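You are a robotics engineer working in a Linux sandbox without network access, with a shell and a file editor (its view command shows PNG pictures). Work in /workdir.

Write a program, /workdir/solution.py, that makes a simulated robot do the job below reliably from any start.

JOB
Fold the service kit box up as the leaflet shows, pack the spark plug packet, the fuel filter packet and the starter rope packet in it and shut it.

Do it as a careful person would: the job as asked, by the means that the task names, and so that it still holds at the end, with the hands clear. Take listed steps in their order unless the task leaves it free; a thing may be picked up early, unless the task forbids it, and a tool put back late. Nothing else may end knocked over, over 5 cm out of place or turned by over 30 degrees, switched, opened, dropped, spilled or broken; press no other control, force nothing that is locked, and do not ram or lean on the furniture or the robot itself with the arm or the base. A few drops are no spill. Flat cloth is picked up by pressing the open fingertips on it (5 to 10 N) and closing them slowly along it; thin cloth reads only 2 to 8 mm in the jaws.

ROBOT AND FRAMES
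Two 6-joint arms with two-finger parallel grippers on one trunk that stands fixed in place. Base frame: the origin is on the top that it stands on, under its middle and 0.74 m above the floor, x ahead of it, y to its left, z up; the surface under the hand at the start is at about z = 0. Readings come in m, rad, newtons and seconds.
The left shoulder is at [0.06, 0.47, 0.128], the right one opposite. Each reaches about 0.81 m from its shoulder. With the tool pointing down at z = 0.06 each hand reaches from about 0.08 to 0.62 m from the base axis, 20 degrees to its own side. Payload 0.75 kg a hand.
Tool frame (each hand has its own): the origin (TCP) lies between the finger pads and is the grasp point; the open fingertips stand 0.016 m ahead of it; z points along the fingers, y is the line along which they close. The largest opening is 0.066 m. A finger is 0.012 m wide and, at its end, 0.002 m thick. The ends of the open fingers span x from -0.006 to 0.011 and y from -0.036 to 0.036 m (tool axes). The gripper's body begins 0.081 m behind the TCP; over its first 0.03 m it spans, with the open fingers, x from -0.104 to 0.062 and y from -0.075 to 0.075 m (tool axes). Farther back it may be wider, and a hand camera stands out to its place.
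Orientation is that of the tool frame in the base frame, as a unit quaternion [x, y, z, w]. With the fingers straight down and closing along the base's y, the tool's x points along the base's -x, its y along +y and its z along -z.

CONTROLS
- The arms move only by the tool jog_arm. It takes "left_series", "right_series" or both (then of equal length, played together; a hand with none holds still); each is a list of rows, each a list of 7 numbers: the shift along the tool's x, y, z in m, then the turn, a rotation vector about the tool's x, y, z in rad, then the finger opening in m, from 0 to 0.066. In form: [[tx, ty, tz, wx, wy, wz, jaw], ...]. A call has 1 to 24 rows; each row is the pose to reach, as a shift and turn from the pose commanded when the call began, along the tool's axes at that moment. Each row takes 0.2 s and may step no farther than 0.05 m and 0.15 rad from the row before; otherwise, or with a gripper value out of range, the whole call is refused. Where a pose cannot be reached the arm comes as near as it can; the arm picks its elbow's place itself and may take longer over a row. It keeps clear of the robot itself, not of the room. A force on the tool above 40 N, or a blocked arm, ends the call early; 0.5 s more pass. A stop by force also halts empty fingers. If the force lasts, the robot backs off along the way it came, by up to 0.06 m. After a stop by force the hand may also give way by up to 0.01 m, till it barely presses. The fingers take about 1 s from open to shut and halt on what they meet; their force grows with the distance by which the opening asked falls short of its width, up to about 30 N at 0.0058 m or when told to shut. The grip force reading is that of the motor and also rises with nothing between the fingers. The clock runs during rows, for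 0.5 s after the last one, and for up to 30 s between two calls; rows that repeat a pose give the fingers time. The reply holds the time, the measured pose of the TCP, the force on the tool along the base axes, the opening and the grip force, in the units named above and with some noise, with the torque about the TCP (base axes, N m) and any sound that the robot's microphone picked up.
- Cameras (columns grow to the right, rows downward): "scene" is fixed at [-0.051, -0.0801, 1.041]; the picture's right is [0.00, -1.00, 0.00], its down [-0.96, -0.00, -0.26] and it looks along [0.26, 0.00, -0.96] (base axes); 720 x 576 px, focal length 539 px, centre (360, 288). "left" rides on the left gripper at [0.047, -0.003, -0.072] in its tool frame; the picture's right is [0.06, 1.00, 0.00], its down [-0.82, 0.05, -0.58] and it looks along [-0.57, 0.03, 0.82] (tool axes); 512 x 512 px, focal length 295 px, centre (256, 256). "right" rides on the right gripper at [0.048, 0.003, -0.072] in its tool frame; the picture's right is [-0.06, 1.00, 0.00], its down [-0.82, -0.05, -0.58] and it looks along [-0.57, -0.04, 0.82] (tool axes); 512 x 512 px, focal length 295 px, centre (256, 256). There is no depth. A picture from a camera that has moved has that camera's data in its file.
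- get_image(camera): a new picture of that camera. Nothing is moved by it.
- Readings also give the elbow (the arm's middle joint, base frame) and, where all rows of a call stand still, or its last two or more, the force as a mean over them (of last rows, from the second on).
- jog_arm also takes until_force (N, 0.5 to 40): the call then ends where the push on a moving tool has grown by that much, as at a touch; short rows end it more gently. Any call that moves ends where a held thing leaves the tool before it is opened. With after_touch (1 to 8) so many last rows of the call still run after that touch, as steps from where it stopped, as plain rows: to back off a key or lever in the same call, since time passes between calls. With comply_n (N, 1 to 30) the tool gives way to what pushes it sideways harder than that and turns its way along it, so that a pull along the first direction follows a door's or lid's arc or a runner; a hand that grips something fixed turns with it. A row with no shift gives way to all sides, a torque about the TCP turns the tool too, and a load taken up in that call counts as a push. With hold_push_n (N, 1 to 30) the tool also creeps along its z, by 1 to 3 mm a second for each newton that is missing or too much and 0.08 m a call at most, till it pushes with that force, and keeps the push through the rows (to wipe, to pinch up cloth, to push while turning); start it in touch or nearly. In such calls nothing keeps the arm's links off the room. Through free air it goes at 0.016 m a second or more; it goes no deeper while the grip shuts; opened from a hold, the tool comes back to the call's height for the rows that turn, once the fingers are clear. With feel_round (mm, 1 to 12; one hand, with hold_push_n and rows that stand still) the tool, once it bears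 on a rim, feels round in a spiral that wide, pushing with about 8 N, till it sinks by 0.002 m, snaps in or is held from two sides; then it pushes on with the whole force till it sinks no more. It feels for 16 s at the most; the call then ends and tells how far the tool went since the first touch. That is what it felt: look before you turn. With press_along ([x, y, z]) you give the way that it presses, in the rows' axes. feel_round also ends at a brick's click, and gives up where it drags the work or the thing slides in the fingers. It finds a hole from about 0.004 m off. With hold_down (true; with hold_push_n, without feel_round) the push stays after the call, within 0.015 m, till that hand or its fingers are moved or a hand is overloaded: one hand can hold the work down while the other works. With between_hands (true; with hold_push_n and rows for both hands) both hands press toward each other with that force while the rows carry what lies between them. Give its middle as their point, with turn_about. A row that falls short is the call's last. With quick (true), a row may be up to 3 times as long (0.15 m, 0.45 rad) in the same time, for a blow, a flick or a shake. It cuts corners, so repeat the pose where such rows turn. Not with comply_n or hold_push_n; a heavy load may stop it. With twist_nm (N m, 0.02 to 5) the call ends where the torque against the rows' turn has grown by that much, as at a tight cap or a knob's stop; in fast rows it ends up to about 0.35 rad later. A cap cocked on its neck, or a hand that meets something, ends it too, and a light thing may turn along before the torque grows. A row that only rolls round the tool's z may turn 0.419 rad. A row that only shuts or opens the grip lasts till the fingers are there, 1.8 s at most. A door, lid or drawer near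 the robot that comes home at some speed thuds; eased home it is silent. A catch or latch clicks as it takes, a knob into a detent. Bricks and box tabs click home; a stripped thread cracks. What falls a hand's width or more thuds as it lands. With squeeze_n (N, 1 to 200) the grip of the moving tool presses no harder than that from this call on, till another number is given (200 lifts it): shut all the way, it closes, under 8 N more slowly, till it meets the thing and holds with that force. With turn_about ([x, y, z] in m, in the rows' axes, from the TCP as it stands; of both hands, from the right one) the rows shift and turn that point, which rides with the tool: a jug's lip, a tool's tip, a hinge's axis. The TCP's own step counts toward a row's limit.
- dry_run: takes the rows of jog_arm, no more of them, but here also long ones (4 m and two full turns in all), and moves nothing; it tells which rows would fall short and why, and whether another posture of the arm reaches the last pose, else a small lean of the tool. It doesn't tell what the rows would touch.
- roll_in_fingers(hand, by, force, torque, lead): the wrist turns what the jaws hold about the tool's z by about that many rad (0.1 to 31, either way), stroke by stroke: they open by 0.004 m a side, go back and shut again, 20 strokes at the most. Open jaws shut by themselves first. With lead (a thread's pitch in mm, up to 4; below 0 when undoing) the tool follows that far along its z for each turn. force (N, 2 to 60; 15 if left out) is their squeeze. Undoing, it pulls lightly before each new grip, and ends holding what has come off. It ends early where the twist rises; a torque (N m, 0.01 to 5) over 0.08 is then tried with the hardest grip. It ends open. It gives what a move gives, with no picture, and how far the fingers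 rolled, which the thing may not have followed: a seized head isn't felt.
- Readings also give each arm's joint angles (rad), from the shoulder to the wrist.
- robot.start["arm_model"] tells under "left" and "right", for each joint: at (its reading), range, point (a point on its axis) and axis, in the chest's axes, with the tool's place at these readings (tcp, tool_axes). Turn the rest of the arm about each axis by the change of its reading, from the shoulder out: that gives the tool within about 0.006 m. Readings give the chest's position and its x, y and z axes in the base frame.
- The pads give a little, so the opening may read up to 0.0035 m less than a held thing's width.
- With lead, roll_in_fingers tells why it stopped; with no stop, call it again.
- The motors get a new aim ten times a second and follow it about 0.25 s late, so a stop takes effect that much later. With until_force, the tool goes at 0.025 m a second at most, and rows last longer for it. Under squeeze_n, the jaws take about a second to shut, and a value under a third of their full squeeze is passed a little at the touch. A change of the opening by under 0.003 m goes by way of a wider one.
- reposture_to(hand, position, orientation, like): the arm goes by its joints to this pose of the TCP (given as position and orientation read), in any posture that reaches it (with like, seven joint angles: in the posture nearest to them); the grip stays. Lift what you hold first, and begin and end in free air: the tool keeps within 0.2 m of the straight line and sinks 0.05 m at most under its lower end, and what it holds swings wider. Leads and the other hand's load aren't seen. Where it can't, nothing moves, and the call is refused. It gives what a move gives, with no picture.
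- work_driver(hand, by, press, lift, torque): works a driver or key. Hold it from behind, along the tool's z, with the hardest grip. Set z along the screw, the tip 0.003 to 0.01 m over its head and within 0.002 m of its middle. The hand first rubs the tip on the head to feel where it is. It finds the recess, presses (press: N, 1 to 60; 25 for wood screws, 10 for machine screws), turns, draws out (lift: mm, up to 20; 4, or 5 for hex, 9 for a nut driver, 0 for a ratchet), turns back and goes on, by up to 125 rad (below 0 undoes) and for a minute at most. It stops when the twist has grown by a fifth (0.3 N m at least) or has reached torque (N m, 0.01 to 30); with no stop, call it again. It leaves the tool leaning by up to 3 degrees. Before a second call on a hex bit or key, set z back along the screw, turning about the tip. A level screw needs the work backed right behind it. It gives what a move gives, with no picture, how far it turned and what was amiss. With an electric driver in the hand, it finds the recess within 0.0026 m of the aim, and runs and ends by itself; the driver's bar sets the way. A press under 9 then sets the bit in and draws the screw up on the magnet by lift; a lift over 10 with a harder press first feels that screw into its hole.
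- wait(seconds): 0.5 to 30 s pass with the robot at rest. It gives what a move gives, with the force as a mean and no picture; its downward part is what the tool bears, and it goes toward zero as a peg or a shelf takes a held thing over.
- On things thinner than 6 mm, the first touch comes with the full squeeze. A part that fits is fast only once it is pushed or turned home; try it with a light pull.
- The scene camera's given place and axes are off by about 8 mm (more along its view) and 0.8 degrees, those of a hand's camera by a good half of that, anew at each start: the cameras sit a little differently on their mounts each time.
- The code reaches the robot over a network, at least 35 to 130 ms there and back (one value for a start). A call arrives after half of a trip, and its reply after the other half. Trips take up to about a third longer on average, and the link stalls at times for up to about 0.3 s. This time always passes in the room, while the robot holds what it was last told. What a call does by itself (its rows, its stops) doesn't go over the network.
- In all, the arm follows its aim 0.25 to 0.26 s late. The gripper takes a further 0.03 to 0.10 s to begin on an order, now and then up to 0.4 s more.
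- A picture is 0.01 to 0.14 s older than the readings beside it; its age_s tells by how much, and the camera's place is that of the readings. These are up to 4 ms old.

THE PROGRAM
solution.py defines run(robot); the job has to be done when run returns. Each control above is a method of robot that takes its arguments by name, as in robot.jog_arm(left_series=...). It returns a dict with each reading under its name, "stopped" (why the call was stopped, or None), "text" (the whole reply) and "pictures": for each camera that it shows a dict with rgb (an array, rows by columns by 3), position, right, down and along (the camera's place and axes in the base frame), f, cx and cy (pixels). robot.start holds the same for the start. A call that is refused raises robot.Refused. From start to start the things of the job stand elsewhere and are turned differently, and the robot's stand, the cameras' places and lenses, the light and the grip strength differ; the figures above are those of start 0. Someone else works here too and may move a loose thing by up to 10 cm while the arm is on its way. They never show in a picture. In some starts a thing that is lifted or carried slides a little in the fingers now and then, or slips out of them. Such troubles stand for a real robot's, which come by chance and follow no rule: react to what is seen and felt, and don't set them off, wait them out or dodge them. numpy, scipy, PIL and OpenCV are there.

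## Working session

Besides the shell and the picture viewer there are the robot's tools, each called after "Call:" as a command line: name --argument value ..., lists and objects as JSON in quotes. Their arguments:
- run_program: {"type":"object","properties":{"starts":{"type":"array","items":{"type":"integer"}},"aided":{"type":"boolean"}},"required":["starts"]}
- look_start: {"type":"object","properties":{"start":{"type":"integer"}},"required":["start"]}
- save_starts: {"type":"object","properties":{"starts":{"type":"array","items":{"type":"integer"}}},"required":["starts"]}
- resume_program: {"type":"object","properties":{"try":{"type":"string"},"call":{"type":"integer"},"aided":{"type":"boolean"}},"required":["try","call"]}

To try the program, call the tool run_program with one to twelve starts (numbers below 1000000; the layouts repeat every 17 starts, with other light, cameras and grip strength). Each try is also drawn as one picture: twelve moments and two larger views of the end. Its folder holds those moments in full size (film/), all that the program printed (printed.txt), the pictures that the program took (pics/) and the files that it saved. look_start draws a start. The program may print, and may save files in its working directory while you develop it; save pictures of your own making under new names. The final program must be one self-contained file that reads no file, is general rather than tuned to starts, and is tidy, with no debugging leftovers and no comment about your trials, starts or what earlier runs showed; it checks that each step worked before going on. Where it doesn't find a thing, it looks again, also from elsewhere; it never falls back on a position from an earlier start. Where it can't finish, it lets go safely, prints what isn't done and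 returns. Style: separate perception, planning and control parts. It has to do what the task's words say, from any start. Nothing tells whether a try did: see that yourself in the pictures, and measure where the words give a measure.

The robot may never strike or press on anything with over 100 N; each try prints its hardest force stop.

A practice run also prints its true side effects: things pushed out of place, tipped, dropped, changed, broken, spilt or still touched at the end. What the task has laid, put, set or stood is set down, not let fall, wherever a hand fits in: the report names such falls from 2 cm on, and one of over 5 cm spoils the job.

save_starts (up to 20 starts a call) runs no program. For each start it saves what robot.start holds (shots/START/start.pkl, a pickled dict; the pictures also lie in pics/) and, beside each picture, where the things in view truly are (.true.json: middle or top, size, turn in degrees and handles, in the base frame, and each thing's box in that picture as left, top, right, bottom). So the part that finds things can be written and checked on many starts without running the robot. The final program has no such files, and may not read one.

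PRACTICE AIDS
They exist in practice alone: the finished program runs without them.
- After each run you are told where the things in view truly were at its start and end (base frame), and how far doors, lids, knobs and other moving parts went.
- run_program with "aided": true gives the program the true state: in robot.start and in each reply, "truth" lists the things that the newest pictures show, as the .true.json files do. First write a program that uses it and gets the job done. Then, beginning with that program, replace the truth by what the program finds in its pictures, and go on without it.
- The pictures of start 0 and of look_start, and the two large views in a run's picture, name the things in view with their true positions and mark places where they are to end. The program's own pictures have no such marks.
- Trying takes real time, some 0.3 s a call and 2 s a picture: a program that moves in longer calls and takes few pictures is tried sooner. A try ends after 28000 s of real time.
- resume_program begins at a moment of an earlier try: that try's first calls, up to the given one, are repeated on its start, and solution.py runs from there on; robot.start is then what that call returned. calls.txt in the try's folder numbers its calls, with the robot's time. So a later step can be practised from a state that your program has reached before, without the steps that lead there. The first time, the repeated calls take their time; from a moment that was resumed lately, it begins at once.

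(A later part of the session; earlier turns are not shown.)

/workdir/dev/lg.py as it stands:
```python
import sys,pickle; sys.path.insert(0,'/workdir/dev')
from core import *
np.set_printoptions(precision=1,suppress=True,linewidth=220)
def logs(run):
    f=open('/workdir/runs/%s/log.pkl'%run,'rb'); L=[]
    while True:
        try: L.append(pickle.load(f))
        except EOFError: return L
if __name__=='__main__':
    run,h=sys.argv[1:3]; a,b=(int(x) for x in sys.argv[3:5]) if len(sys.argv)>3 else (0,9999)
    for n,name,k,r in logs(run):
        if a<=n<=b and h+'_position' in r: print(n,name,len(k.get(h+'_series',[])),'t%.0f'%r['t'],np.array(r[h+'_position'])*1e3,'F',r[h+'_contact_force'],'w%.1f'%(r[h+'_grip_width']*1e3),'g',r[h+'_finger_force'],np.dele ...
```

Call:
run_program --starts '[0,1,2,3,4,7]' --aided true

```text
start 0: the program ran to its end; ended at 1010 s after 416 calls; force stops 1, the hardest at 40 N; side effects: none; picture: runs/076_start0/film.png
truly, at the start (base frame, m): service kit box middle [0.088, -0.216, 0.002], turned -149.0 degrees; spark plug packet middle [0.183, 0.001, 0.01], turned -55.0 degrees; service kit box inside top [0.089, -0.217, 0.003], turned -149.0 degrees; fuel filter packet middle [0.273, -0.101, 0.01], turned 14.0 degrees; starter rope packet middle [0.484, 0.134, 0.009], turned -99.0 degrees; service kit box left front ear middle [0.145, -0.078, 0.002], turned to -0.0 degrees (shut 90.0, open 0.0); service kit box left side middle [0.191, -0.153, 0.002], turned to 0.0 degrees (shut 90.0, open 0.0); service kit box lid flap middle [0.214, -0.421, 0.002], turned to 0.0 degrees (shut 90.0, open 0.0); service kit box left lid wing middle [0.269, -0.302, 0.002], turned to 0.0 degrees (shut 90.0, open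 0.0); service kit box lid middle [0.174, -0.357, 0.002], turned to -0.0 degrees (shut 90.0, open 0.0); service kit box left back ear middle [0.235, -0.225, 0.002], turned to 0.0 degrees (shut 90.0, open 0.0); box leaflet middle [0.521, -0.185, 0.133], turned -80.0 degrees; service kit box back wall middle [0.133, -0.288, 0.002], turned to -0.0 degrees (shut 90.0, open 0.0); service kit box front wall middle [0.044, -0.143, 0.002], turned to -0.0 degrees (shut 90.0, open 0.0); service kit box wall top middle [0.03, -0.12, 0.002], turned to -0.0 degrees (shut 90.0, open 0.0); service kit box inner wall middle [0.016, -0.097, 0.002], turned to -0.0 degrees (shut 90.0, open 0.0)
truly, at the end (base frame, m): service kit box middle [0.251, 0.051, 0.002], turned 165.0 degrees; spark plug packet middle [0.415, 0.438, 0.01], turned -150.0 degrees; service kit box inside top [0.25, 0.05, 0.003], turned 165.0 degrees; fuel filter packet middle [0.327, 0.531, 0.01], turned -1.0 degrees; starter rope packet middle [0.327, 0.44, 0.009], turned 180.0 degrees; yellow spray tip middle [0.17, 0.38, 0.008], turned -95.0 degrees; red spray tip middle [0.13, 0.3, 0.008], turned -83.0 degrees; service kit box lid flap middle [0.19, -0.182, 0.002], turned to 0.1 degrees (shut 90.0, open 0.0); service kit box wall top middle [0.274, 0.139, 0.042], turned to 32.5 degrees (shut 90.0, open 0.0); service kit box inner wall middle [0.269, 0.119, 0.054], turned to 72.9 degrees (shut 90.0, open 0.0); service kit box right front ear middle [0.199, 0.129, 0.028], turned to 83.1 degrees (shut 90.0, open 0.0); service kit box front wall middle [0.27, 0.125, 0.02], turned to 52.1 degrees (shut 90.0, open 0.0); service kit box left lid wing middle [0.314, -0.139, 0.002], turned to 0.2 degrees (shut 90.0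, open 0.0); box leaflet middle [0.521, -0.185, 0.133], turned -80.0 degrees; service kit box lid middle [0.209, -0.109, 0.002], turned to -0.0 degrees (shut 90.0, open 0.0); service kit box right side middle [0.155, 0.076, 0.025], turned to 84.1 degrees (shut 90.0, open 0.0)
truly, parts that move: service kit box left front ear turns from 90 (shut) to 0 (open) degrees: -0 at the start, -48.1 to 159.1 on the way, 84.5 at the end; service kit box left side turns from 90 (shut) to 0 (open) degrees: 0 at the start, 0 to 153 on the way, 86.2 at the end; service kit box lid flap turns from 90 (shut) to 0 (open) degrees: 0 at the start, 0 to 0.2 on the way, 0.1 at the end; service kit box left lid wing turns from 90 (shut) to 0 (open) degrees: 0 at the start, 0 to 0.2 on the way, 0.2 at the end; service kit box lid turns from 90 (shut) to 0 (open) degrees: -0 at the start, -0.2 to 3.1 on the way, -0 at the end; service kit box left back ear turns from 90 (shut) to 0 (open) degrees: 0 at the start, -48 to 160.6 on the way, 82.5 at the end; service kit box back wall turns from 90 (shut) to 0 (open) degrees: -0 at the start, -3.1 to 3.4 on the way, 0 at the end; service kit box front wall turns from 90 (shut) to 0 (open) degrees: -0 at the start, -0.2 to 90.6 on the way, 52.1 at the end
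92 t195 c18 LIFT RS @84 r 0.68/0.03 (2) -> RS12 e[ 2. -1.  0.]
   [97] STOP stopped in row 10 (right hand): the force on the tool passed its limit at 40 N (the readings are from after th
Trying again, as the arm stopped in row 10 (right hand): the force on the tool passed its limit at 40 N (the readings are from after the stop); the commanded pose is now the measured one.
113 t249 c22 FOLD RS @94 r 0.88/0.13 (6) -> RS83 RFE-22 RBE-22 e[ 3. -1.  1.]
130 t289 c24 LIFT LS @122 r 0.48/0.03 (2) -> LS14 e[ 2. -1. -0.]
149 t340 c27 FOLD LS @141 l 0.68/0.13 (2) -> LS84 LFE-34 LBE-33 e[ 3. -1. -0.]
172 t400 c31 PINCH LBE @161 r 0.91/0.00 (2) -> LBE82 e[ 2. -1. -0.]
185 t437 c35 PINCH RFE @175 r 0.68/0.10 (2) -> RFE84 e[ 2. -1. -0.]
186 t441 c44 SLIDE [  99. -201. -154.] -> [260.  80. 170.]
194 t470 c45    drag r pinch [ 189. -170. -166.]
202 t486 c46    drag r pinch [ 222.  -50. -177.]
210 t506 c48    drag l pinch [259.  80. 170.]
231 t555 c52 PINCH LFE @221 l 1.00/0.00 (2) -> LFE84 e[3. 1. 0.]
250 t601 c54 PINCH RBE @240 l 0.90/0.10 (2) -> RBE83 e[3. 0. 0.]
268 t643 c58 LIFT IW @260 l 0.94/0.00 (2) -> IW19(23) e[ 3.  1. -0.]
286 t690 c62 FOLD IW @278 l 0.57/0.09 (2) -> FW39 IW57 e[ 3.  1. -0.]
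306 t739 c67 ROLL IW @295 l 0.71/0.12 (2) -> FW53 WT34(28) IW62(70) LFE88(84) RFE89(83) e[3. 3. 0.]
318 t774 c71 ROLL IW @308 l 0.79/0.12 (2) -> FW52 WT35(31) IW67(72) RS87(84) e[3. 1. 0.]
330 t809 c75 ROLL IW @320 l 0.87/0.12 (2) -> FW51 WT41(32) IW62(72) e[ 3.  1. -0.]
   [334] STOP stopped in row 23 (left hand): the held thing left the tool; the commanded pose is now the measured one
   [335] STOP stopped in row 1 (left hand): the held thing left the tool; the commanded pose is now the measured one
347 t853 c79 ROLL IW @332 l 0.87/0.12 (4) -> FW48(52) WT67(32) IW37(72) RFE90(83) e[ 2. -0.  0.]
   [359] STOP stopped in row 22 (left hand): the held thing left the tool; the commanded pose is now the measured one
368 t895 c84 ROLL IW @357 l 0.85/0.12 (2) -> FW49(52) WT56(32) IW49(73) e[2. 0. 0.]
   [381] STOP stopped in row 23 (left hand): the held thing left the tool; the commanded pose is now the measured one
390 t944 c88 ROLL IW @379 l 0.99/0.25 (2) -> FW49(52) WT56(32) IW49(73) e[2. 1. 1.]
410 t988 c92 ROLL IW @401 l 0.74/0.27 (2) -> FW48(52) WT66(33) IW40(73) e[2. 1. 0.]
Giving up, as inner wall has been tried too often.
Not done: folding the box up, packing the starter rope packet, packing the fuel filter packet, packing the spark plug packet, shutting the box.
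rss 214

start 1: the program ran to its end; ended at 915 s after 457 calls; force stops 16, the hardest at 40 N; side effects: none; picture: runs/076_start1/film.png
truly, at the start (base frame, m): service kit box middle [0.155, -0.15, 0.002], turned 98.0 degrees; spark plug packet middle [0.206, 0.146, 0.01], turned 4.0 degrees; service kit box inside top [0.154, -0.15, 0.003], turned 98.0 degrees; starter rope packet middle [0.497, 0.194, 0.009], turned 32.0 degrees; service kit box inner wall middle [0.292, -0.13, 0.002], turned to -0.0 degrees (shut 90.0, open 0.0); service kit box wall top middle [0.266, -0.134, 0.002], turned to -0.0 degrees (shut 90.0, open 0.0); service kit box front wall middle [0.24, -0.138, 0.002], turned to -0.0 degrees (shut 90.0, open 0.0); service kit box right front ear middle [0.225, -0.018, 0.002], turned to -0.0 degrees (shut 90.0, open 0.0); box leaflet middle [0.499, -0.295, 0.133], turned -104.0 degrees; service kit box left front ear middle [0.259, -0.256, 0.002], turned to -0.0 degrees (shut 90.0, open 0.0); service kit box right side middle [0.138, -0.031, 0.002], turned to 0.0 degrees (shut 90.0, open 0.0); service kit box left side middle [0.172, -0.269, 0.002], turned to 0.0 degrees (shut 90.0, open 0.0); service kit box back wall middle [0.071, -0.162, 0.002], turned to -0.0 degrees (shut 90.0, open 0.0); service kit box right back ear middle [0.054, -0.043, 0.002], turned to 0.0 degrees (shut 90.0, open 0.0); yellow spray tip middle [0.22, 0.43, 0.008], turned -95.0 degrees; service kit box left back ear middle [0.088, -0.28, 0.002], turned to 0.0 degrees (shut 90.0, open 0.0)
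truly, at the end (base frame, m): service kit box middle [0.159, -0.151, 0.002], turned 100.0 degrees; spark plug packet middle [0.337, 0.527, 0.01], turned 179.0 degrees; service kit box inside top [0.158, -0.152, 0.003], turned 100.0 degrees; fuel filter packet middle [0.423, 0.435, 0.01], turned -151.0 degrees; starter rope packet middle [0.333, 0.436, 0.009], turned 30.0 degrees; service kit box left front ear middle [0.26, -0.248, 0.024], turned to -30.2 degrees (shut 90.0, open 0.0); service kit box left side middle [0.176, -0.248, 0.025], turned to 86.9 degrees (shut 90.0, open 0.0); service kit box left back ear middle [0.098, -0.274, 0.024], turned to -30.3 degrees (shut 90.0, open 0.0); box leaflet middle [0.499, -0.295, 0.133], turned -104.0 degrees; service kit box left lid wing middle [0.012, -0.287, 0.002], turned to 0.0 degrees (shut 90.0, open 0.0); service kit box front wall middle [0.243, -0.137, 0.002], turned to 0.0 degrees (shut 90.0, open 0.0); service kit box wall top middle [0.27, -0.133, 0.002], turned to -0.0 degrees (shut 90.0, open 0.0); service kit box inner wall middle [0.296, -0.128, 0.002], turned to -0.0 degrees (shut 90.0, open 0.0); service kit box back wall middle [0.075, -0.166, 0.002], turned to 0.0 degrees (shut 90.0, open 0.0); service kit box lid middle [-0.004, -0.179, 0.002], turned to -0.0 degrees (shut 90.0, open 0.0)
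truly, parts that move: service kit box inner wall turns from 90 (shut) to 0 (open) degrees: -0 at the start, -0 to -0 on the way, -0 at the end; service kit box wall top turns from 90 (shut) to 0 (open) degrees: -0 at the start, -0 to -0 on the way, -0 at the end; service kit box front wall turns from 90 (shut) to 0 (open) degrees: -0 at the start, -0 to 0.1 on the way, 0 at the end; service kit box right front ear turns from 90 (shut) to 0 (open) degrees: -0 at the start, -0 to -0 on the way, -0 at the end; service kit box left front ear turns from 90 (shut) to 0 (open) degrees: -0 at the start, -65 to -0 on the way, -30.2 at the end; service kit box right side turns from 90 (shut) to 0 (open) degrees: 0 at the start, 0 to 3.1 on the way, 0.5 at the end; service kit box left side turns from 90 (shut) to 0 (open) degrees: 0 at the start, 0 to 156 on the way, 86.9 at the end; service kit box back wall turns from 90 (shut) to 0 (open) degrees: -0 at the start, -0 to 0.3 on the way, 0 at the end
 the measured one.
310 t633 c38 LIFT RS @297 l 0.98/0.00 (3) ->  e[0. 1. 1.]
   [322] STOP stopped in row 9 (left hand): the force on the tool passed its limit at 40 N (the readings are from after the 
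Trying again, as the arm stopped in row 9 (left hand): the force on the tool passed its limit at 40 N (the readings are from after the stop); the commanded pose is now the measured one.
333 t677 c40 LIFT RS @320 l 1.01/0.00 (3) ->  e[0. 1. 1.]
   [345] STOP stopped in row 9 (left hand): the force on the tool passed its limit at 40 N (the readings are from after the 
Trying again, as the arm stopped in row 9 (left hand): the force on the tool passed its limit at 40 N (the readings are from after the stop); the commanded pose is now the measured one.
355 t719 c42 LIFT RS @343 l 0.94/0.03 (3) ->  e[0. 1. 1.]
   [368] STOP stopped in row 9 (left hand): the force on the tool passed its limit at 40 N (the readings are from after the 
Trying again, as the arm stopped in row 9 (left hand): the force on the tool passed its limit at 40 N (the readings are from after the stop); the commanded pose is now the measured one.
377 t760 c43 LIFT RS @366 l 0.69/0.03 (2) ->  e[0. 3. 1.]
   [389] STOP stopped in row 2 (left hand): the force on the tool passed its limit at 40 N (the readings are from after the 
Trying again, as the arm stopped in row 2 (left hand): the force on the tool passed its limit at 40 N (the readings are from after the stop); the commanded pose is now the measured one.
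399 t799 c45 LIFT RS @386 l 0.94/0.03 (3) ->  e[0. 1. 0.]
   [411] STOP stopped in row 9 (left hand): the force on the tool passed its limit at 40 N (the readings are from after the 
Trying again, as the arm stopped in row 9 (left hand): the force on the tool passed its limit at 40 N (the readings are from after the stop); the commanded pose is now the measured one.
422 t843 c47 LIFT RS @409 l 0.97/0.00 (3) ->  e[ 0.  1. -0.]
   [434] STOP stopped in row 9 (left hand): the force on the tool passed its limit at 40 N (the readings are from after the 
Trying again, as the arm stopped in row 9 (left hand): the force on the tool passed its limit at 40 N (the readings are from after the stop); the commanded pose is now the measured one.
444 t885 c48 LIFT RS @432 l 0.93/0.03 (3) ->  e[ 1.  1. -0.]
Giving up, as right side has been tried too often.
Not done: folding the box up, packing the starter rope packet, packing the fuel filter packet, packing the spark plug packet, shutting the box.
rss 202

start 2: the program ran to its end; ended at 916 s after 467 calls; force stops 16, the hardest at 40 N; side effects: none; picture: runs/076_start2/film.png
truly, at the start (base frame, m): service kit box middle [0.085, -0.26, 0.002], turned -67.0 degrees; spark plug packet middle [0.264, 0.067, 0.01], turned 56.0 degrees; service kit box inside top [0.087, -0.26, 0.003], turned -67.0 degrees; fuel filter packet middle [0.416, 0.094, 0.01], turned 124.0 degrees; service kit box left lid wing middle [0.197, -0.094, 0.002], turned to 0.0 degrees (shut 90.0, open 0.0); service kit box lid flap middle [0.307, -0.166, 0.002], turned to 0.0 degrees (shut 90.0, open 0.0); service kit box right lid wing middle [0.283, -0.295, 0.002], turned to 0.0 degrees (shut 90.0, open 0.0); service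 kit box left back ear middle [0.116, -0.117, 0.002], turned to 0.0 degrees (shut 90.0, open 0.0); service kit box lid middle [0.237, -0.195, 0.002], turned to -0.0 degrees (shut 90.0, open 0.0); box leaflet middle [0.567, -0.249, 0.133], turned -85.0 degrees; service kit box right back ear middle [0.21, -0.337, 0.002], turned to 0.0 degrees (shut 90.0, open 0.0); service kit box back wall middle [0.164, -0.227, 0.002], turned to -0.0 degrees (shut 90.0, open 0.0); service kit box right side middle [0.132, -0.371, 0.002], turned to 0.0 degrees (shut 90.0, open 0.0); service kit box left side middle [0.038, -0.15, 0.002], turned to 0.0 degrees (shut 90.0, open 0.0); red spray tip middle [0.18, 0.35, 0.008], turned -83.0 degrees; service kit box front wall middle [0.007, -0.294, 0.002], turned to -0.0 degrees (shut 90.0, open 0.0)
truly, at the end (base frame, m): service kit box middle [0.265, 0.111, 0.002], turned -100.0 degrees; spark plug packet middle [0.417, 0.443, 0.01], turned 0.0 degrees; service kit box inside top [0.267, 0.111, 0.003], turned -100.0 degrees; fuel filter packet middle [0.328, 0.531, 0.01], turned 61.0 degrees; starter rope packet middle [0.325, 0.442, 0.009], turned 179.0 degrees; yellow spray tip middle [0.22, 0.43, 0.008], turned -95.0 degrees; red spray tip middle [0.18, 0.35, 0.008], turned -83.0 degrees; service kit box left front ear middle [0.2, 0.234, 0.024], turned to -25.6 degrees (shut 90.0, open 0.0); service kit box left side middle [0.282, 0.208, 0.025], turned to 86.6 degrees (shut 90.0, open 0.0); service kit box left back ear middle [0.364, 0.206, 0.024], turned to -25.6 degrees (shut 90.0, open 0.0); box leaflet middle [0.567, -0.249, 0.133], turned -85.0 degrees; service kit box left lid wing middle [0.449, 0.191, 0.002], turned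 to 0.0 degrees (shut 90.0, open 0.0); service kit box front wall middle [0.181, 0.126, 0.002], turned to 0.1 degrees (shut 90.0, open 0.0); service kit box wall top middle [0.155, 0.13, 0.002], turned to -0.0 degrees (shut 90.0, open 0.0); service kit box inner wall middle [0.129, 0.134, 0.002], turned to -0.0 degrees (shut 90.0, open 0.0); service kit box back wall middle [0.349, 0.097, 0.002], turned to -0.0 degrees (shut 90.0, open 0.0)
truly, parts that move: service kit box left lid wing turns from 90 (shut) to 0 (open) degrees: 0 at the start, 0 to 0.1 on the way, 0 at the end; service kit box lid flap turns from 90 (shut) to 0 (open) degrees: 0 at the start, 0 to 0 on the way, -0 at the end; service kit box right lid wing turns from 90 (shut) to 0 (open) degrees: 0 at the start, 0 to 0 on the way, 0 at the end; service kit box left back ear turns from 90 (shut) to 0 (open) degrees: 0 at the start, -57.4 to 0 on the way, -25.6 at the end; service kit box lid turns from 90 (shut) to 0 (open) degrees: -0 at the start, -0.1 to -0 on the way, 0 at the end; service kit box right back ear turns from 90 (shut) to 0 (open) degrees: 0 at the start, 0 to 0.2 on the way, 0.1 at the end; service kit box back wall turns from 90 (shut) to 0 (open) degrees: -0 at the start, -0 to 0.2 on the way, -0 at the end; service kit box right side turns from 90 (shut) to 0 (open) degrees: 0 at the start, 0 to 2.8 on the way, 1.3 at the end
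9 c64 LIFT RS @320 r 1.05/0.00 (2) ->  e[ 3. -1.  0.]
   [343] STOP stopped in row 10 (right hand): the force on the tool passed its limit at 40 N (the readings are from after th
Trying again, as the arm stopped in row 10 (right hand): the force on the tool passed its limit at 40 N (the readings are from after the stop); the commanded pose is now the measured one.
352 t699 c65 LIFT RS @341 r 1.10/0.00 (2) ->  e[ 2. -1.  0.]
   [363] STOP stopped in row 10 (right hand): the force on the tool passed its limit at 40 N (the readings are from after th
Trying again, as the arm stopped in row 10 (right hand): the force on the tool passed its limit at 40 N (the readings are from after the stop); the commanded pose is now the measured one.
372 t734 c67 LIFT RS @361 r 1.06/0.00 (2) ->  e[ 2. -1.  0.]
   [383] STOP stopped in row 10 (right hand): the force on the tool passed its limit at 40 N (the readings are from after th
Trying again, as the arm stopped in row 10 (right hand): the force on the tool passed its limit at 40 N (the readings are from after the stop); the commanded pose is now the measured one.
392 t767 c70 LIFT RS @381 r 1.09/0.00 (2) ->  e[ 2. -1. -1.]
   [404] STOP stopped in row 10 (right hand): the force on the tool passed its limit at 40 N (the readings are from after th
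Trying again, as the arm stopped in row 10 (right hand): the force on the tool passed its limit at 40 N (the readings are from after the stop); the commanded pose is now the measured one.
413 t810 c72 LIFT RS @402 r 1.04/0.03 (2) ->  e[ 3. -1. -0.]
   [425] STOP stopped in row 10 (right hand): the force on the tool passed its limit at 40 N (the readings are from after th
Trying again, as the arm stopped in row 10 (right hand): the force on the tool passed its limit at 40 N (the readings are from after the stop); the commanded pose is now the measured one.
434 t851 c74 LIFT RS @423 r 1.02/0.00 (2) ->  e[ 2. -1. -1.]
   [446] STOP stopped in row 9 (right hand): the force on the tool passed its limit at 40 N (the readings are from after the
Trying again, as the arm stopped in row 9 (right hand): the force on the tool passed its limit at 40 N (the readings are from after the stop); the commanded pose is now the measured one.
455 t889 c76 LIFT RS @444 r 1.03/0.03 (2) ->  e[ 2. -1.  0.]
Giving up, as right side has been tried too often.
Not done: folding the box up, packing the starter rope packet, packing the fuel filter packet, packing the spark plug packet, shutting the box.
rss 218

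start 3: the program ran to its end; ended at 1002 s after 421 calls; force stops 2, the hardest at 40 N; side effects: none; picture: runs/076_start3/film.png
truly, at the start (base frame, m): service kit box middle [0.193, -0.192, 0.002], turned -150.0 degrees; spark plug packet middle [0.338, 0.189, 0.01], turned 170.0 degrees; service kit box inside top [0.193, -0.194, 0.003], turned -150.0 degrees; fuel filter packet middle [0.252, 0.074, 0.01], turned 20.0 degrees; starter rope packet middle [0.367, 0.106, 0.009], turned -86.0 degrees; service kit box left side middle [0.297, -0.132, 0.002], turned to 0.0 degrees (shut 90.0, open 0.0); service kit box left back ear middle [0.339, -0.205, 0.002], turned to 0.0 degrees (shut 90.0, open 0.0); service kit box left front ear middle [0.252, -0.056, 0.002], turned to -0.0 degrees (shut 90.0, open 0.0); box leaflet middle [0.523, -0.197, 0.133], turned -82.0 degrees; service kit box left lid wing middle [0.371, -0.283, 0.002], turned to 0.0 degrees (shut 90.0, open 0.0); service kit box back wall middle [0.235, -0.266, 0.002], turned to -0.0 degrees (shut 90.0, open 0.0); service kit box front wall middle [0.15, -0.118, 0.002], turned to -0.0 degrees (shut 90.0, open 0.0); service kit box lid middle [0.276, -0.335, 0.002], turned to -0.0 degrees (shut 90.0, open 0.0); service kit box wall top middle [0.136, -0.095, 0.002], turned to -0.0 degrees (shut 90.0, open 0.0); service kit box inner wall middle [0.123, -0.072, 0.002], turned to -0.0 degrees (shut 90.0, open 0.0); service kit box lid flap middle [0.314, -0.4, 0.002], turned to 0.0 degrees (shut 90.0, open 0.0)
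truly, at the end (base frame, m): service kit box middle [0.25, 0.035, 0.002], turned 167.0 degrees; service kit box inside top [0.249, 0.034, 0.003], turned 167.0 degrees; fuel filter packet middle [0.408, 0.447, 0.01], turned 0.0 degrees; starter rope packet middle [0.314, 0.445, 0.009], turned 180.0 degrees; service kit box lid flap middle [0.194, -0.199, 0.002], turned to 0.1 degrees (shut 90.0, open 0.0); service kit box left lid wing middle [0.317, -0.153, 0.002], turned to 0.2 degrees (shut 90.0, open 0.0); service kit box wall top middle [0.271, 0.125, 0.041], turned to 32.3 degrees (shut 90.0, open 0.0); box leaflet middle [0.523, -0.197, 0.133], turned -82.0 degrees; service kit box inner wall middle [0.266, 0.104, 0.053], turned to 76.4 degrees (shut 90.0, open 0.0); service kit box lid middle [0.211, -0.126, 0.002], turned to -0.1 degrees (shut 90.0, open 0.0); service kit box right front ear middle [0.196, 0.111, 0.027], turned to 84.0 degrees (shut 90.0, open 0.0); service kit box front wall middle [0.267, 0.11, 0.02], turned to 50.0 degrees (shut 90.0, open 0.0); service kit box right lid wing middle [0.104, -0.103, 0.002], turned to 0.2 degrees (shut 90.0, open 0.0)
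truly, parts that move: service kit box left side turns from 90 (shut) to 0 (open) degrees: 0 at the start, 0 to 152.2 on the way, 85.5 at the end; service kit box left back ear turns from 90 (shut) to 0 (open) degrees: 0 at the start, -44.3 to 159.9 on the way, 84.5 at the end; service kit box left front ear turns from 90 (shut) to 0 (open) degrees: -0 at the start, -44.4 to 152.1 on the way, 83.5 at the end; service kit box left lid wing turns from 90 (shut) to 0 (open) degrees: 0 at the start, 0 to 0.2 on the way, 0.2 at the end; service kit box back wall turns from 90 (shut) to 0 (open) degrees: -0 at the start, -2.1 to 2.9 on the way, 0.1 at the end; service kit box front wall turns from 90 (shut) to 0 (open) degrees: -0 at the start, -2.8 to 90.8 on the way, 50 at the end; service kit box lid turns from 90 (shut) to 0 (open) degrees: -0 at the start, -0.4 to 1.5 on the way, -0.1 at the end; service kit box wall top turns from 90 (shut) to 0 (open) degrees: -0 at the start, -0.5 to 58.4 on the way, 32.3 at the end
orce on the tool passed its limit at 40 N (the readings are from after the
Trying again, as the arm stopped in row 9 (right hand): the force on the tool passed its limit at 40 N (the readings are from after the stop); the commanded pose is now the measured one.
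132 t316 c25 FOLD RS @118 r 0.81/0.20 (3) -> RS85 RFE-27 RBE-27 e[ 4. -1. -0.]
151 t365 c30 PINCH LBE @141 r 0.94/0.00 (2) -> LBE85 e[ 4. -2. -1.]
171 t413 c34 PINCH RFE @160 r 0.84/0.10 (2) -> RFE84 e[ 5. -2. -1.]
190 t457 c37 PINCH LFE @180 r 0.66/0.10 (2) -> LFE81 e[ 4. -3. -1.]
191 t460 c41 SLIDE [ 189. -184. -154.] -> [260.  60. 170.]
200 t493 c42    drag r pinch [ 233.  -83. -177.]
208 t513 c44    drag l pinch [260.  59. 170.]
227 t558 c47 PINCH RBE @217 l 0.90/0.10 (2) -> RBE83 e[ 7. -2. -0.]
245 t601 c51 LIFT IW @237 l 0.94/0.00 (2) -> IW14(18) e[ 8. -5. -0.]
255 t632 c54 FOLD IW @247 l 0.70/0.09 (2) -> FW48 WT13(7) IW41(48) e[ 8. -3. -1.]
283 t693 c58 ROLL IW @265 l 0.71/0.12 (2) -> FW44(52) WT65(17) IW38(76) LFE88(84) RFE87(84) e[ 9. -3. -0.]
285 t700 c59    look failed left
296 t725 c63 ROLL IW @287 l 0.79/0.12 (2) -> FW51 WT41(29) IW65(77) e[ 7. -2. -1.]
   [300] STOP stopped in row 23 (left hand): the held thing left the tool; the commanded pose is now the measured one
309 t760 c67 ROLL IW @298 l 0.85/0.25 (2) -> FW50 WT42(31) IW68(77) e[ 7. -2. -0.]
   [333] STOP stopped in row 14 (left hand): the held thing left the tool; the commanded pose is now the measured one
339 t823 c71 ROLL IW @320 l 0.84/0.12 (2) -> FW52 WT31(24) IW55(61) e[ 7. -1. -0.]
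345 t836 c72    look failed right
361 t869 c76 ROLL IW @352 l 0.84/0.12 (2) -> FW52 WT55(32) IW52(76) e[ 8. -1.  0.]
   [373] STOP stopped in row 23 (left hand): the held thing left the tool; the commanded pose is now the measured one
382 t916 c80 ROLL IW @371 l 0.99/0.25 (2) -> FW49(52) WT54(32) IW57(76) e[ 7. -2. -1.]
   [394] STOP stopped in row 15 (left hand): the force on the tool passed its limit at 40 N (the readings are from after the
Trying again, as the arm stopped in row 15 (left hand): the force on the tool passed its limit at 40 N (the readings are from after the stop); the commanded pose is now the measured one.
406 t964 c84 ROLL IW @392 l 0.58/0.27 (4) -> FW46(50) WT56(32) IW58(76) e[ 7. -3. -1.]
415 t987 c85    look failed left
Giving up, as inner wall has been tried too often.
Not done: folding the box up, packing the starter rope packet, packing the fuel filter packet, packing the spark plug packet, shutting the box.
rss 207

start 4: the program ran to its end; ended at 993 s after 427 calls; force stops 2, the hardest at 48 N; side effects: none; picture: runs/076_start4/film.png
truly, at the start (base frame, m): service kit box middle [0.214, -0.144, 0.002], turned -38.0 degrees; spark plug packet middle [0.087, 0.098, 0.01], turned 172.0 degrees; service kit box inside top [0.215, -0.143, 0.003], turned -38.0 degrees; fuel filter packet middle [0.237, 0.162, 0.01], turned 120.0 degrees; starter rope packet middle [0.677, 0.152, 0.009], turned 20.0 degrees; service kit box right back ear middle [0.36, -0.153, 0.002], turned to 0.0 degrees (shut 90.0, open 0.0); service kit box right side middle [0.308, -0.219, 0.002], turned to 0.0 degrees (shut 90.0, open 0.0); box leaflet middle [0.549, -0.132, 0.133], turned -105.0 degrees; service kit box right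 lid wing middle [0.404, -0.081, 0.002], turned to 0.0 degrees (shut 90.0, open 0.0); service kit box lid flap middle [0.363, 0.044, 0.002], turned to 0.0 degrees (shut 90.0, open 0.0); service kit box right front ear middle [0.253, -0.287, 0.002], turned to -0.0 degrees (shut 90.0, open 0.0); service kit box back wall middle [0.267, -0.077, 0.002], turned to -0.0 degrees (shut 90.0, open 0.0); service kit box left lid wing middle [0.232, 0.055, 0.002], turned to 0.0 degrees (shut 90.0, open 0.0); service kit box lid middle [0.316, -0.015, 0.002], turned to -0.0 degrees (shut 90.0, open 0.0); service kit box front wall middle [0.16, -0.211, 0.002], turned to -0.0 degrees (shut 90.0, open 0.0); service kit box wall top middle [0.144, -0.232, 0.002], turned to -0.0 degrees (shut 90.0, open 0.0)
truly, at the end (base frame, m): service kit box middle [0.277, 0.101, 0.002], turned -27.0 degrees; spark plug packet middle [0.326, 0.532, 0.01], turned -1.0 degrees; service kit box inside top [0.278, 0.102, 0.003], turned -27.0 degrees; fuel filter packet middle [0.414, 0.445, 0.01], turned 30.0 degrees; starter rope packet middle [0.325, 0.443, 0.009], turned 8.0 degrees; yellow spray tip middle [0.22, 0.43, 0.008], turned -95.0 degrees; red spray tip middle [0.18, 0.35, 0.008], turned -83.0 degrees; service kit box left lid wing middle [0.258, 0.3, 0.002], turned to 0.1 degrees (shut 90.0, open 0.0); service kit box lid flap middle [0.389, 0.314, 0.002], turned to 0.1 degrees (shut 90.0, open 0.0); service kit box lid middle [0.354, 0.247, 0.002], turned to 0.0 degrees (shut 90.0, open 0.0); service kit box left back ear middle [0.241, 0.189, 0.028], turned to 83.1 degrees (shut 90.0, open 0.0); service kit box back wall middle [0.317, 0.176, 0.002], turned to -0.0 degrees (shut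 90.0, open 0.0); service kit box left side middle [0.19, 0.146, 0.025], turned to 83.9 degrees (shut 90.0, open 0.0); service kit box right lid wing middle [0.452, 0.199, 0.002], turned to 0.2 degrees (shut 90.0, open 0.0); service kit box right back ear middle [0.37, 0.123, 0.027], turned to 81.1 degrees (shut 90.0, open 0.0); service kit box left front ear middle [0.187, 0.078, 0.028], turned to 82.8 degrees (shut 90.0, open 0.0)
truly, parts that move: service kit box right back ear turns from 90 (shut) to 0 (open) degrees: 0 at the start, -73.9 to 154.1 on the way, 81.1 at the end; service kit box right side turns from 90 (shut) to 0 (open) degrees: 0 at the start, 0 to 160.3 on the way, 86.5 at the end; service kit box right lid wing turns from 90 (shut) to 0 (open) degrees: 0 at the start, 0 to 0.2 on the way, 0.2 at the end; service kit box lid flap turns from 90 (shut) to 0 (open) degrees: 0 at the start, 0 to 0.2 on the way, 0.1 at the end; service kit box right front ear turns from 90 (shut) to 0 (open) degrees: -0 at the start, -74 to 153.2 on the way, 84.6 at the end; service kit box back wall turns from 90 (shut) to 0 (open) degrees: -0 at the start, -0.4 to 8.2 on the way, -0 at the end; service kit box left lid wing turns from 90 (shut) to 0 (open) degrees: 0 at the start, 0 to 0.1 on the way, 0.1 at the end; service kit box lid turns from 90 (shut) to 0 (open) degrees: -0 at the start, -0.2 to 0.9 on the way, 0 at the end
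54. -18. -33.]
129 t313 c40    drag r pinch [280.  61. -30.]
   [140] STOP stopped in row 10 (left hand): the force on the tool passed its limit at 40 N (the readings are from after the
Trying again, as the arm stopped in row 10 (left hand): the force on the tool passed its limit at 40 N (the readings are from after the stop); the commanded pose is now the measured one.
151 t357 c44 FOLD LS @137 l 0.94/0.00 (3) -> LS84 LFE-19 LBE-20 e[ 3. -3. -1.]
169 t400 c49 PINCH LBE @159 l 1.00/0.00 (2) -> LBE83 e[ 1. -3. -1.]
188 t443 c53 PINCH LFE @178 l 0.84/0.10 (2) -> LFE87(83) e[ 3. -3. -0.]
207 t489 c56 PINCH RFE @197 r 0.58/0.10 (2) -> RFE81 e[ 2. -3. -0.]
228 t540 c59 PINCH RBE @218 l 0.56/0.10 (2) -> RBE81 e[ 2. -3. -0.]
246 t583 c63 LIFT IW @237 r 0.89/0.00 (2) -> IW19 e[ 3. -3. -1.]
263 t630 c67 FOLD IW @255 r 0.80/0.10 (2) -> FW48 IW55 LFE83 e[ 3. -4. -1.]
   [275] STOP stopped in row 24 (right hand): the held thing left the tool; the commanded pose is now the measured one
287 t688 c71 ROLL IW @273 r 0.73/0.27 (2) -> FW53 WT15(21) IW78(74) LFE88(83) RFE88(85) e[ 3. -4. -0.]
306 t729 c76 ROLL IW @297 r 0.92/0.27 (2) -> FW52 WT27 IW75 e[ 3. -4. -0.]
317 t759 c79 ROLL IW @308 r 0.92/0.27 (2) -> FW50 WT45(32) IW62(75) e[ 3. -4. -0.]
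327 t783 c80    look failed right
   [331] STOP stopped in row 23 (right hand): the held thing left the tool; the commanded pose is now the measured one
340 t810 c84 ROLL IW @329 r 0.74/0.12 (2) -> FW49(52) WT53(32) IW55(75) LS88(85) e[ 4. -4. -0.]
   [352] STOP stopped in row 23 (right hand): the held thing left the tool; the commanded pose is now the measured one
361 t853 c88 ROLL IW @350 r 0.79/0.12 (2) -> FW51 WT41(32) IW67(75) e[ 4. -4. -0.]
   [373] STOP stopped in row 22 (right hand): the held thing left the tool; the commanded pose is now the measured one
382 t896 c92 ROLL IW @371 r 0.55/0.25 (2) -> FW51 WT42(32) IW66(75) e[ 3. -3. -1.]
   [405] STOP stopped in row 14 (left hand): the force on the tool passed its limit at 48 N (the readings are from after the
Trying again, as the arm stopped in row 14 (left hand): the force on the tool passed its limit at 48 N (the readings are from after the stop); the commanded pose is now the measured one.
416 t965 c97 ROLL IW @392 r 0.61/0.27 (3) -> FW54 WT14(19) IW76(73) e[ 1. -3. -1.]
Giving up, as inner wall has been tried too often.
Not done: folding the box up, packing the starter rope packet, packing the fuel filter packet, packing the spark plug packet, shutting the box.
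rss 221

start 7: the program ran to its end; ended at 1058 s after 452 calls; force stops 4, the hardest at 47 N; side effects: none; picture: runs/076_start7/film.png
truly, at the start (base frame, m): service kit box middle [0.177, -0.262, 0.002], turned 119.0 degrees; spark plug packet middle [0.287, 0.094, 0.01], turned -1.0 degrees; service kit box inside top [0.176, -0.263, 0.003], turned 119.0 degrees; fuel filter packet middle [0.123, -0.02, 0.01], turned 100.0 degrees; starter rope packet middle [0.474, 0.135, 0.009], turned 76.0 degrees; box leaflet middle [0.46, -0.183, 0.133], turned -86.0 degrees; service kit box right front ear middle [0.195, -0.114, 0.002], turned to -0.0 degrees (shut 90.0, open 0.0); service kit box inner wall middle [0.298, -0.194, 0.002], turned to -0.0 degrees (shut 90.0, open 0.0); service kit box left front ear middle [0.312, -0.324, 0.002], turned to -0.0 degrees (shut 90.0, open 0.0); service kit box wall top middle [0.275, -0.207, 0.002], turned to -0.0 degrees (shut 90.0, open 0.0); service kit box front wall middle [0.251, -0.22, 0.002], turned to -0.0 degrees (shut 90.0, open 0.0); service kit box left side middle [0.236, -0.367, 0.002], turned to 0.0 degrees (shut 90.0, open 0.0); service kit box right side middle [0.118, -0.157, 0.002], turned to 0.0 degrees (shut 90.0, open 0.0); service kit box left back ear middle [0.162, -0.408, 0.002], turned to 0.0 degrees (shut 90.0, open 0.0); service kit box back wall middle [0.103, -0.303, 0.002], turned to -0.0 degrees (shut 90.0, open 0.0); red spray tip middle [0.18, 0.35, 0.008], turned -83.0 degrees
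truly, at the end (base frame, m): service kit box middle [0.148, -0.12, 0.002], turned 114.0 degrees; spark plug packet middle [0.33, 0.523, 0.01], turned 0.0 degrees; service kit box inside top [0.146, -0.121, 0.003], turned 114.0 degrees; fuel filter packet middle [0.422, 0.434, 0.01], turned 29.0 degrees; starter rope packet middle [0.335, 0.435, 0.009], turned -1.0 degrees; yellow spray tip middle [0.22, 0.43, 0.008], turned -95.0 degrees; red spray tip middle [0.18, 0.35, 0.008], turned -83.0 degrees; service kit box left side middle [0.188, -0.21, 0.025], turned to 86.5 degrees (shut 90.0, open 0.0); service kit box left back ear middle [0.122, -0.21, 0.027], turned to 84.9 degrees (shut 90.0, open 0.0); service kit box left lid wing middle [0.039, -0.289, 0.002], turned to 0.1 degrees (shut 90.0, open 0.0); service kit box left front ear middle [0.232, -0.158, 0.027], turned to 84.6 degrees (shut 90.0, open 0.0); box leaflet middle [0.46, -0.183, 0.133], turned -86.0 degrees; service kit box inner wall middle [0.211, -0.092, 0.053], turned to 76.9 degrees (shut 90.0, open 0.0); service kit box back wall middle [0.07, -0.155, 0.002], turned to 0.1 degrees (shut 90.0, open 0.0); service kit box front wall middle [0.217, -0.089, 0.02], turned to 52.2 degrees (shut 90.0, open 0.0); service kit box lid middle [-0.003, -0.188, 0.002], turned to -0.1 degrees (shut 90.0, open 0.0)
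truly, parts that move: service kit box right front ear turns from 90 (shut) to 0 (open) degrees: -0 at the start, -47 to 157.7 on the way, 83.9 at the end; service kit box inner wall turns from 90 (shut) to 0 (open) degrees: -0 at the start, -0 to 136.8 on the way, 76.9 at the end; service kit box left front ear turns from 90 (shut) to 0 (open) degrees: -0 at the start, -74.2 to 161 on the way, 84.6 at the end; service kit box wall top turns from 90 (shut) to 0 (open) degrees: -0 at the start, -0.5 to 58.4 on the way, 32.2 at the end; service kit box front wall turns from 90 (shut) to 0 (open) degrees: -0 at the start, -2.6 to 90.7 on the way, 52.2 at the end; service kit box left side turns from 90 (shut) to 0 (open) degrees: 0 at the start, 0 to 160.4 on the way, 86.5 at the end; service kit box right side turns from 90 (shut) to 0 (open) degrees: 0 at the start, 0 to 153 on the way, 85.6 at the end; service kit box left back ear turns from 90 (shut) to 0 (open) degrees: 0 at the start, -74.1 to 159.7 on the way, 84.9 at the end
-> FW46 WT-0(7) IW57(51) e[0. 2. 0.]
   [284] STOP stopped in row 10 (right hand): the force on the tool passed its limit at 44 N (the readings are from after th
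Trying again, as the arm stopped in row 10 (right hand): the force on the tool passed its limit at 44 N (the readings are from after the stop); the commanded pose is now the measured one.
296 t722 c80 ROLL IW @276 l 0.55/0.12 (4) -> FW50 WT42(26) IW62(77) e[-0.  2.  0.]
   [306] STOP stopped in row 23 (left hand): the held thing left the tool; the commanded pose is now the measured one
325 t783 c87 ROLL IW @304 l 0.55/0.12 (3) -> FW50 WT37(20) IW61(76) e[-0.  3.  0.]
   [339] STOP stopped in row 11 (right hand): the force on the tool passed its limit at 47 N (the readings are from after th
Trying again, as the arm stopped in row 11 (right hand): the force on the tool passed its limit at 47 N (the readings are from after the stop); the commanded pose is now the measured one.
352 t841 c94 ROLL IW @335 l 0.56/0.12 (4) -> FW43(52) WT-2(29) IW122(77) e[-3.  2.  0.]
360 t859 c95    look failed left
   [364] STOP stopped in row 15 (left hand): the force on the tool passed its limit at 41 N (the readings are from after the
Trying again, as the arm stopped in row 15 (left hand): the force on the tool passed its limit at 41 N (the readings are from after the stop); the commanded pose is now the measured one.
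375 t888 c99 ROLL IW @362 l 0.53/0.12 (3) -> FW52 WT30 IW75 e[-1.  2.  1.]
   [385] STOP stopped in row 23 (left hand): the held thing left the tool; the commanded pose is now the measured one
394 t928 c103 ROLL IW @383 l 0.55/0.12 (2) -> FW44(52) WT66(32) IW52(77) LFE88(85) RFE88(84) e[-0.  3.  0.]
   [406] STOP stopped in row 16 (left hand): the force on the tool passed its limit at 46 N (the readings are from after the
Trying again, as the arm stopped in row 16 (left hand): the force on the tool passed its limit at 46 N (the readings are from after the stop); the commanded pose is now the measured one.
417 t975 c108 ROLL IW @404 l 0.49/0.12 (3) -> FW51 WT42(32) IW67(77) LFE84 RFE91(84) e[-1.  2.  1.]
   [428] STOP stopped in row 23 (right hand): the held thing left the tool; the commanded pose is now the measured one
438 t1025 c112 ROLL IW @426 r 0.42/0.27 (3) -> FW52 WT38(32) IW70(77) e[-1.  1.  1.]
Giving up, as inner wall has been tried too often.
Not done: folding the box up, packing the starter rope packet, packing the fuel filter packet, packing the spark plug packet, shutting the box.
rss 211
```

```bash
cd /workdir/dev; grep -h "IW" ../runs/06[789]*/printed.txt | cut -c1-150; grep -h "LIFT IW" ../runs/065*/printed.txt| cut -c1-150;  python3 an.py 076_start0 260 303 l | cut -c1-170; python3 an.py 067_start6 278 320 | cut -c1-190
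```

```text
297 t695 c5 FOLD IW @289 l 0.78/0.12 (2) -> FW50 WT34(49) IW25(10) LS85 LFE84 LBE85 RS86 RFE83 RBE84 e[ 2. -0. -1.]
319 t743 c8 ROLL IW @306 l 0.71/0.12 (2) -> FW92(90) WT69(78) IW118(100) LS89 RFE88 e[2. 2. 0.]
338 t779 c13 LATCH IW @331 l 0.94/0.04 (2) -> FW90 WT59(81) IW119(98) e[2. 1. 0.]
289 t662 c4 FOLD IW @281 l 0.62/0.19 (2) -> FW49 WT55(43) IW-2(13) LS84 LFE82 LBE85 RS86 RFE83 RBE83 e[2. 0. 1.]
313 t718 c8 ROLL IW @300 l 0.67/0.12 (2) -> FW89 WT99(77) IW80(102) LS88 LFE87(90) RFE87(90) e[2. 1. 1.]
330 t748 c11 LATCH IW @323 l 0.91/0.00 (2) -> FW92(89) WT99(93) IW79(86) RS90 e[4. 3. 1.]
276 t665 c4 FOLD IW @268 r 0.72/0.02 (2) -> FW49 WT55(51) IW2(8) LS87 LFE84 LBE83 RS79 RFE82 RBE84 e[ 2. -4. -0.]
304 t731 c13 ROLL IW @286 r 0.71/0.12 (5) -> FW90 WT99(79) IW89(100) RS88 RFE86(90) e[ 2. -4. -0.]
323 t764 c17 LATCH IW @316 r 0.91/0.04 (2) -> FW91 WT100(92) IW79(87) e[ 1. -5. -0.]
272 t624 c61 LIFT IW @266 l 0.91/0.00 -> WT7 IW9(12) LS84 LFE81 LBE85 RS85 RFE83 RBE83 e[ 3.  0. -0.]
257 t617 c71 LIFT IW @249 r 0.92/0.02 -> WT4 IW5 LS86 LFE84 LBE83 RS79 RFE83 RBE83 e[-0. -4. -0.]
278 t648 c64 LIFT IW @272 l 1.00/0.00 -> WT6 IW7 LS86 LFE85 LBE86 RS86 RFE81 RBE83 e[ 3.  0. -1.]
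261 l4 [   0. -106.    9.][   0. -167.    4.] F[ 2. -1. -6.] box[ 2.  2. -0.]    
262 l10 [ -2. -94.   7.][  -0. -159.    1.] F[-13.  27. -12.] box[ 2.  2. -0.]    
263 l20 [ -2. -69.  47.][  -2. -132.   39.] F[-3.  8.  3.] box[ 2.  3. -0.]  IW51 WT14 FW2  
264 l6 [ -4. -93.  79.][  -3. -155.   72.] F[-1. -1.  8.] box[ 2.  3. -0.]  IW23 WT1 FW-0  
265 l14 [ -72. -160.  102.][ -18. -198.  102.] F[-13.   2.   2.] box[ 2.  3. -0.]    
267 l13 [ -57. -200.   86.][ -25. -157.  125.] F[ 3. -0.  5.] box[ 3.  2. -0.]    
269 l0 [ -57. -200.   88.][ -26. -156.  126.] F[ 2. -0.  5.] box[ 4.  2. -0.]    
270 l11 [  81. -420.  192.][  69. -355.  192.] F[10.  1. -5.] box[ 4.  2. -0.]    
271 l0 [  83. -421.  191.][  71. -356.  191.] F[ 9.  1. -1.] box[ 4.  2. -0.]    
272 l0 [  83. -421.  191.][  72. -356.  190.] F[ 7.  1. -2.] box[ 4.  2. -0.]    
274 l0 [  88. -421.  190.][  75. -356.  190.] F[ 5.  0. -1.] box[4. 2. 0.]    
275 l0 [  88. -421.  191.][  76. -356.  190.] F[ 4.  1. -0.] box[4. 2. 0.]    
276 l0 [  88. -421.  191.][  76. -356.  190.] F[ 5.  2. -0.] box[4. 2. 0.]    
277 l10 [ -19. -170.   54.][ -20. -123.  101.] F[ 2.  1. -5.] box[4. 2. 0.]    
279 l6 [ -21. -155.    9.][ -22. -108.   55.] F[-9.  4. -3.] box[3. 1. 0.]    
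280 l24 [-21. -44.  75.][-22. -23.  96.] F[-9.  8. -6.] box[2. 2. 0.]  IW60 WT14 LS85 FW76 LFE87 RFE87 RS82  
281 l8 [-20. -31.  45.][-20. -11.  65.] F[  3.   2. -12.] box[2. 2. 0.]  IW107 FW83 RFE89 RS86  
282 l21 [ -22. -161.   97.][ -23. -114.  143.] F[-0. -2.  9.] box[3. 2. 0.]  IW55 LFE84 WT1 FW39 RFE83 RS84  
283 l9 [  -8. -120.  168.][ 14. -57. 168.] F[-10.  10.   6.] box[3. 2. 0.]    
285 l18 [  18. -143.  159.][ -44. -121.  159.] F[13. -7. -2.] box[3. 2. 0.]    
287 l0 [  19. -144.  159.][ -43. -122.  159.] F[ 8. -4. -1.] box[3. 2. 0.]    
288 l13 [  83. -420.  190.][  71. -355.  190.] F[11.  1. -5.] box[3. 2. 0.]    
289 l0 [  84. -421.  189.][  72. -356.  189.] F[ 7. -0. -1.] box[3. 2. 0.]    
291 l0 [  84. -422.  189.][  73. -357.  189.] F[ 7. -0. -1.] box[3. 1. 0.]    
292 l0 [  85. -422.  189.][  73. -357.  189.] F[ 6. -0. -2.] box[3. 1. 0.]    
293 l0 [  85. -421.  189.][  74. -357.  189.] F[ 6.  1. -1.] box[3. 2. 0.]    
294 l10 [  -5. -173.   77.][ -16. -117.  110.] F[-11.   3.   1.] box[3. 2. 0.]    
296 l5 [  -7. -147.   47.][ -15. -108.   70.] F[ 2.  1. -5.] box[4. 1. 0.]    
297 l24 [ -7. -70.  34.][-15. -31.  57.] F[-10.   8.  -3.] box[ 3.  2. -1.]  WT7 IW87 FW90 LFE90 RS82 RFE91  
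298 l11 [-11. -62.  25.][-11. -34.  25.] F[-18.  17. -20.] box[ 3.  2. -1.]  IW118 WT27 RS85  
299 l2 [-12. -61.  23.][-11. -42.  22.] F[-17.  18. -22.] box[ 3.  2. -1.]  IW122 WT36 LS86  
300 l11 [-13. -60.  24.][-13. -52.  24.] F[ 0. -5. 19.] box[ 3.  3. -1.] tilt2 WT57 BW2 RS88  
301 l13 [-14. -66.  77.][-14. -36.  77.] F[-1.  2.  7.] box[ 3.  4. -1.]  IW70 BW0 WT28 FW52 LFE84 RS84 RFE83  
302 l16 [  18. -106.  145.][-44. -84. 145.] F[12. -8. -2.] box[ 3.  4. -1.]    
279 r6 [ 5. 26. 46.] F[-1. -1.  8.] box[ 3. -0.  1.]  RBE84 LBE86 LFE84 IW9 RS86 WT4 LS86 RFE81 FW2  
280 l24 [-113. -424.  178.][ -83. -365.  184.] F[11. -4. -4.] box[ 3. -0.  1.]    
281 l4 [ -96. -454.  190.][ -84. -389.  190.] F[ 9. -2. -6.] box[ 3. -0.  1.]    
282 r24 [36. 18. 92.][-4. 36. 77.] F[10. 13.  3.] box[ 3. -0.  1.]    
283 r7 [23. 20. 48.][-23.  20.  48.] F[-6. -9. -3.] box[ 3. -0.  1.]    
285 r4 [-0. 23. 20.] F[ 2.  3. -5.] box[ 3. -0.  1.]    
286 r5 [-1. 23.  7.] F[ -1.  -1. -10.] box[ 3. -0.  1.]    
287 r3 [-0. 24.  7.] F[  9.   9. -19.] box[ 3. -0.  1.]    
288 l10 [ -21. -176.   50.][ -32. -119.   83.] F[ 3. -2. -6.] box[3. 1. 1.]    
290 l6 [ -22. -156.    6.][ -33. -100.   39.] F[-6.  8. -2.] box[ 3. -0.  1.]    
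291 l24 [-23. -51.  75.][-28. -25.  91.] F[-5. 13. -2.] | r24 [-1. 24.  7.] F[  3.  -1. -18.] box[ 3. -0.  1.]  IW15 WT11 LFE91 FW91 RS82 RFE91  
292 l11 [-22. -35.  43.][-26. -10.  57.] F[  6.  -6. -17.] | r11 [-1. 24.  7.] F[  8.   5. -19.] box[3. 1. 1.]  IW23 WT97 LFE93 LS90 RS90  
293 l21 [ -23. -164.   98.][ -34. -108.  131.] F[-3. -0.  8.] | r21 [-0. 24.  7.] F[  5.   5. -20.] box[3. 1. 1.]  IW10 LS86 RS86 WT49 FW49 LFE84 RFE84  
294 l8 [  -2. -124.  169.][  9. -59. 169.] F[-3. 13.  6.] box[3. 1. 1.]    
296 l16 [-10. -79. 176.][-71. -68. 153.] F[-8. 12.  5.] box[3. 0. 1.]    
298 r6 [-0. 50. 40.] F[ 9. 11.  5.] box[4. 0. 1.]    
299 l20 [ -98. -456.  189.][ -86. -391.  190.] F[ 9. -3. -5.] box[4. 0. 1.]    
300 r22 [22. 47. 35.][22.  5. 51.] F[-1. -2. -4.] box[4. 0. 1.]    
302 r4 [23. 23. 18.] F[ 1.  1. -5.] box[ 2. -1.  1.]    
303 r5 [22. 25.  4.] F[-2. -1. -8.] box[ 2. -1.  1.]    
304 r3 [22. 25.  4.] F[  7.  13. -21.] box[3. 0. 1.]    
305 l11 [  -4. -159.   83.][ -16. -103.  116.] F[ 2. -2. -6.] box[3. 0. 1.]    
307 l4 [  -9. -129.   54.][-16. -90.  77.] F[-5. 10.  0.] box[1. 0. 0.]    
308 l24 [-12. -61.  23.][-14. -26.  31.] F[-6. 16. -9.] | r24 [21. 25.  4.] F[  4.   1. -20.] box[1. 0. 0.]  WT98 IW28 FW91 LFE93 RS90 RFE93 LS90  
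309 l4 [-13. -61.  17.][-14. -38.  17.] F[  5. -10.  -5.] | r4 [21. 25.  4.] F[ 2.  1. -5.] box[1. 0. 0.]  IW57 in row 4 (left hand): the held t 
310 l1 [-14. -60.  17.][-14. -33.  18.] F[-8. 17. -2.] | r1 [21. 26.  4.] F[  1.  -0. -13.] box[ 2.  1. -1.]  IW54 LFE91 RFE90  
311 l2 [-14. -60.  17.][-14. -38.  18.] F[-4. 13. -6.] box[ 2.  2. -1.]  IW63 WT95  
312 l11 [-15. -56.  25.][-15. -48.  25.] F[ 1. -5. 16.] | r11 [22. 29.  5.] F[  1.   6. -27.] box[ 1.  4. -1.] tilt3 IW106 WT74 BW3 RS89 LS89  
313 l11 [-16. -56.  19.][-16. -47.  19.] F[ 1. -0. -4.] | r11 [21. 30.  4.] F[  4.   2. -20.] box[ 0.  5. -2.]  IW104 WT76 BW0  
314 l12 [-15. -66.  83.][-16. -36.  84.] F[-1.  3.  8.] | r12 [21. 30.  4.] F[  1.   2. -18.] box[ 0.  5. -2.]  WT78 IW101  
315  box[ 0.  5. -2.]    
316 l4 [-46. -85. 146.][-33. -20. 146.] F[-9. 16.  5.] box[ 0.  5. -2.]    
318 l14 [ 33. -59. 149.][-31. -47. 149.] F[  4. -16.  -3.] box[ 1.  5. -1.]    
320 r6 [19. 42. 50.] F[ 7. 11.  5.] box[ 2.  5. -1.]    
```

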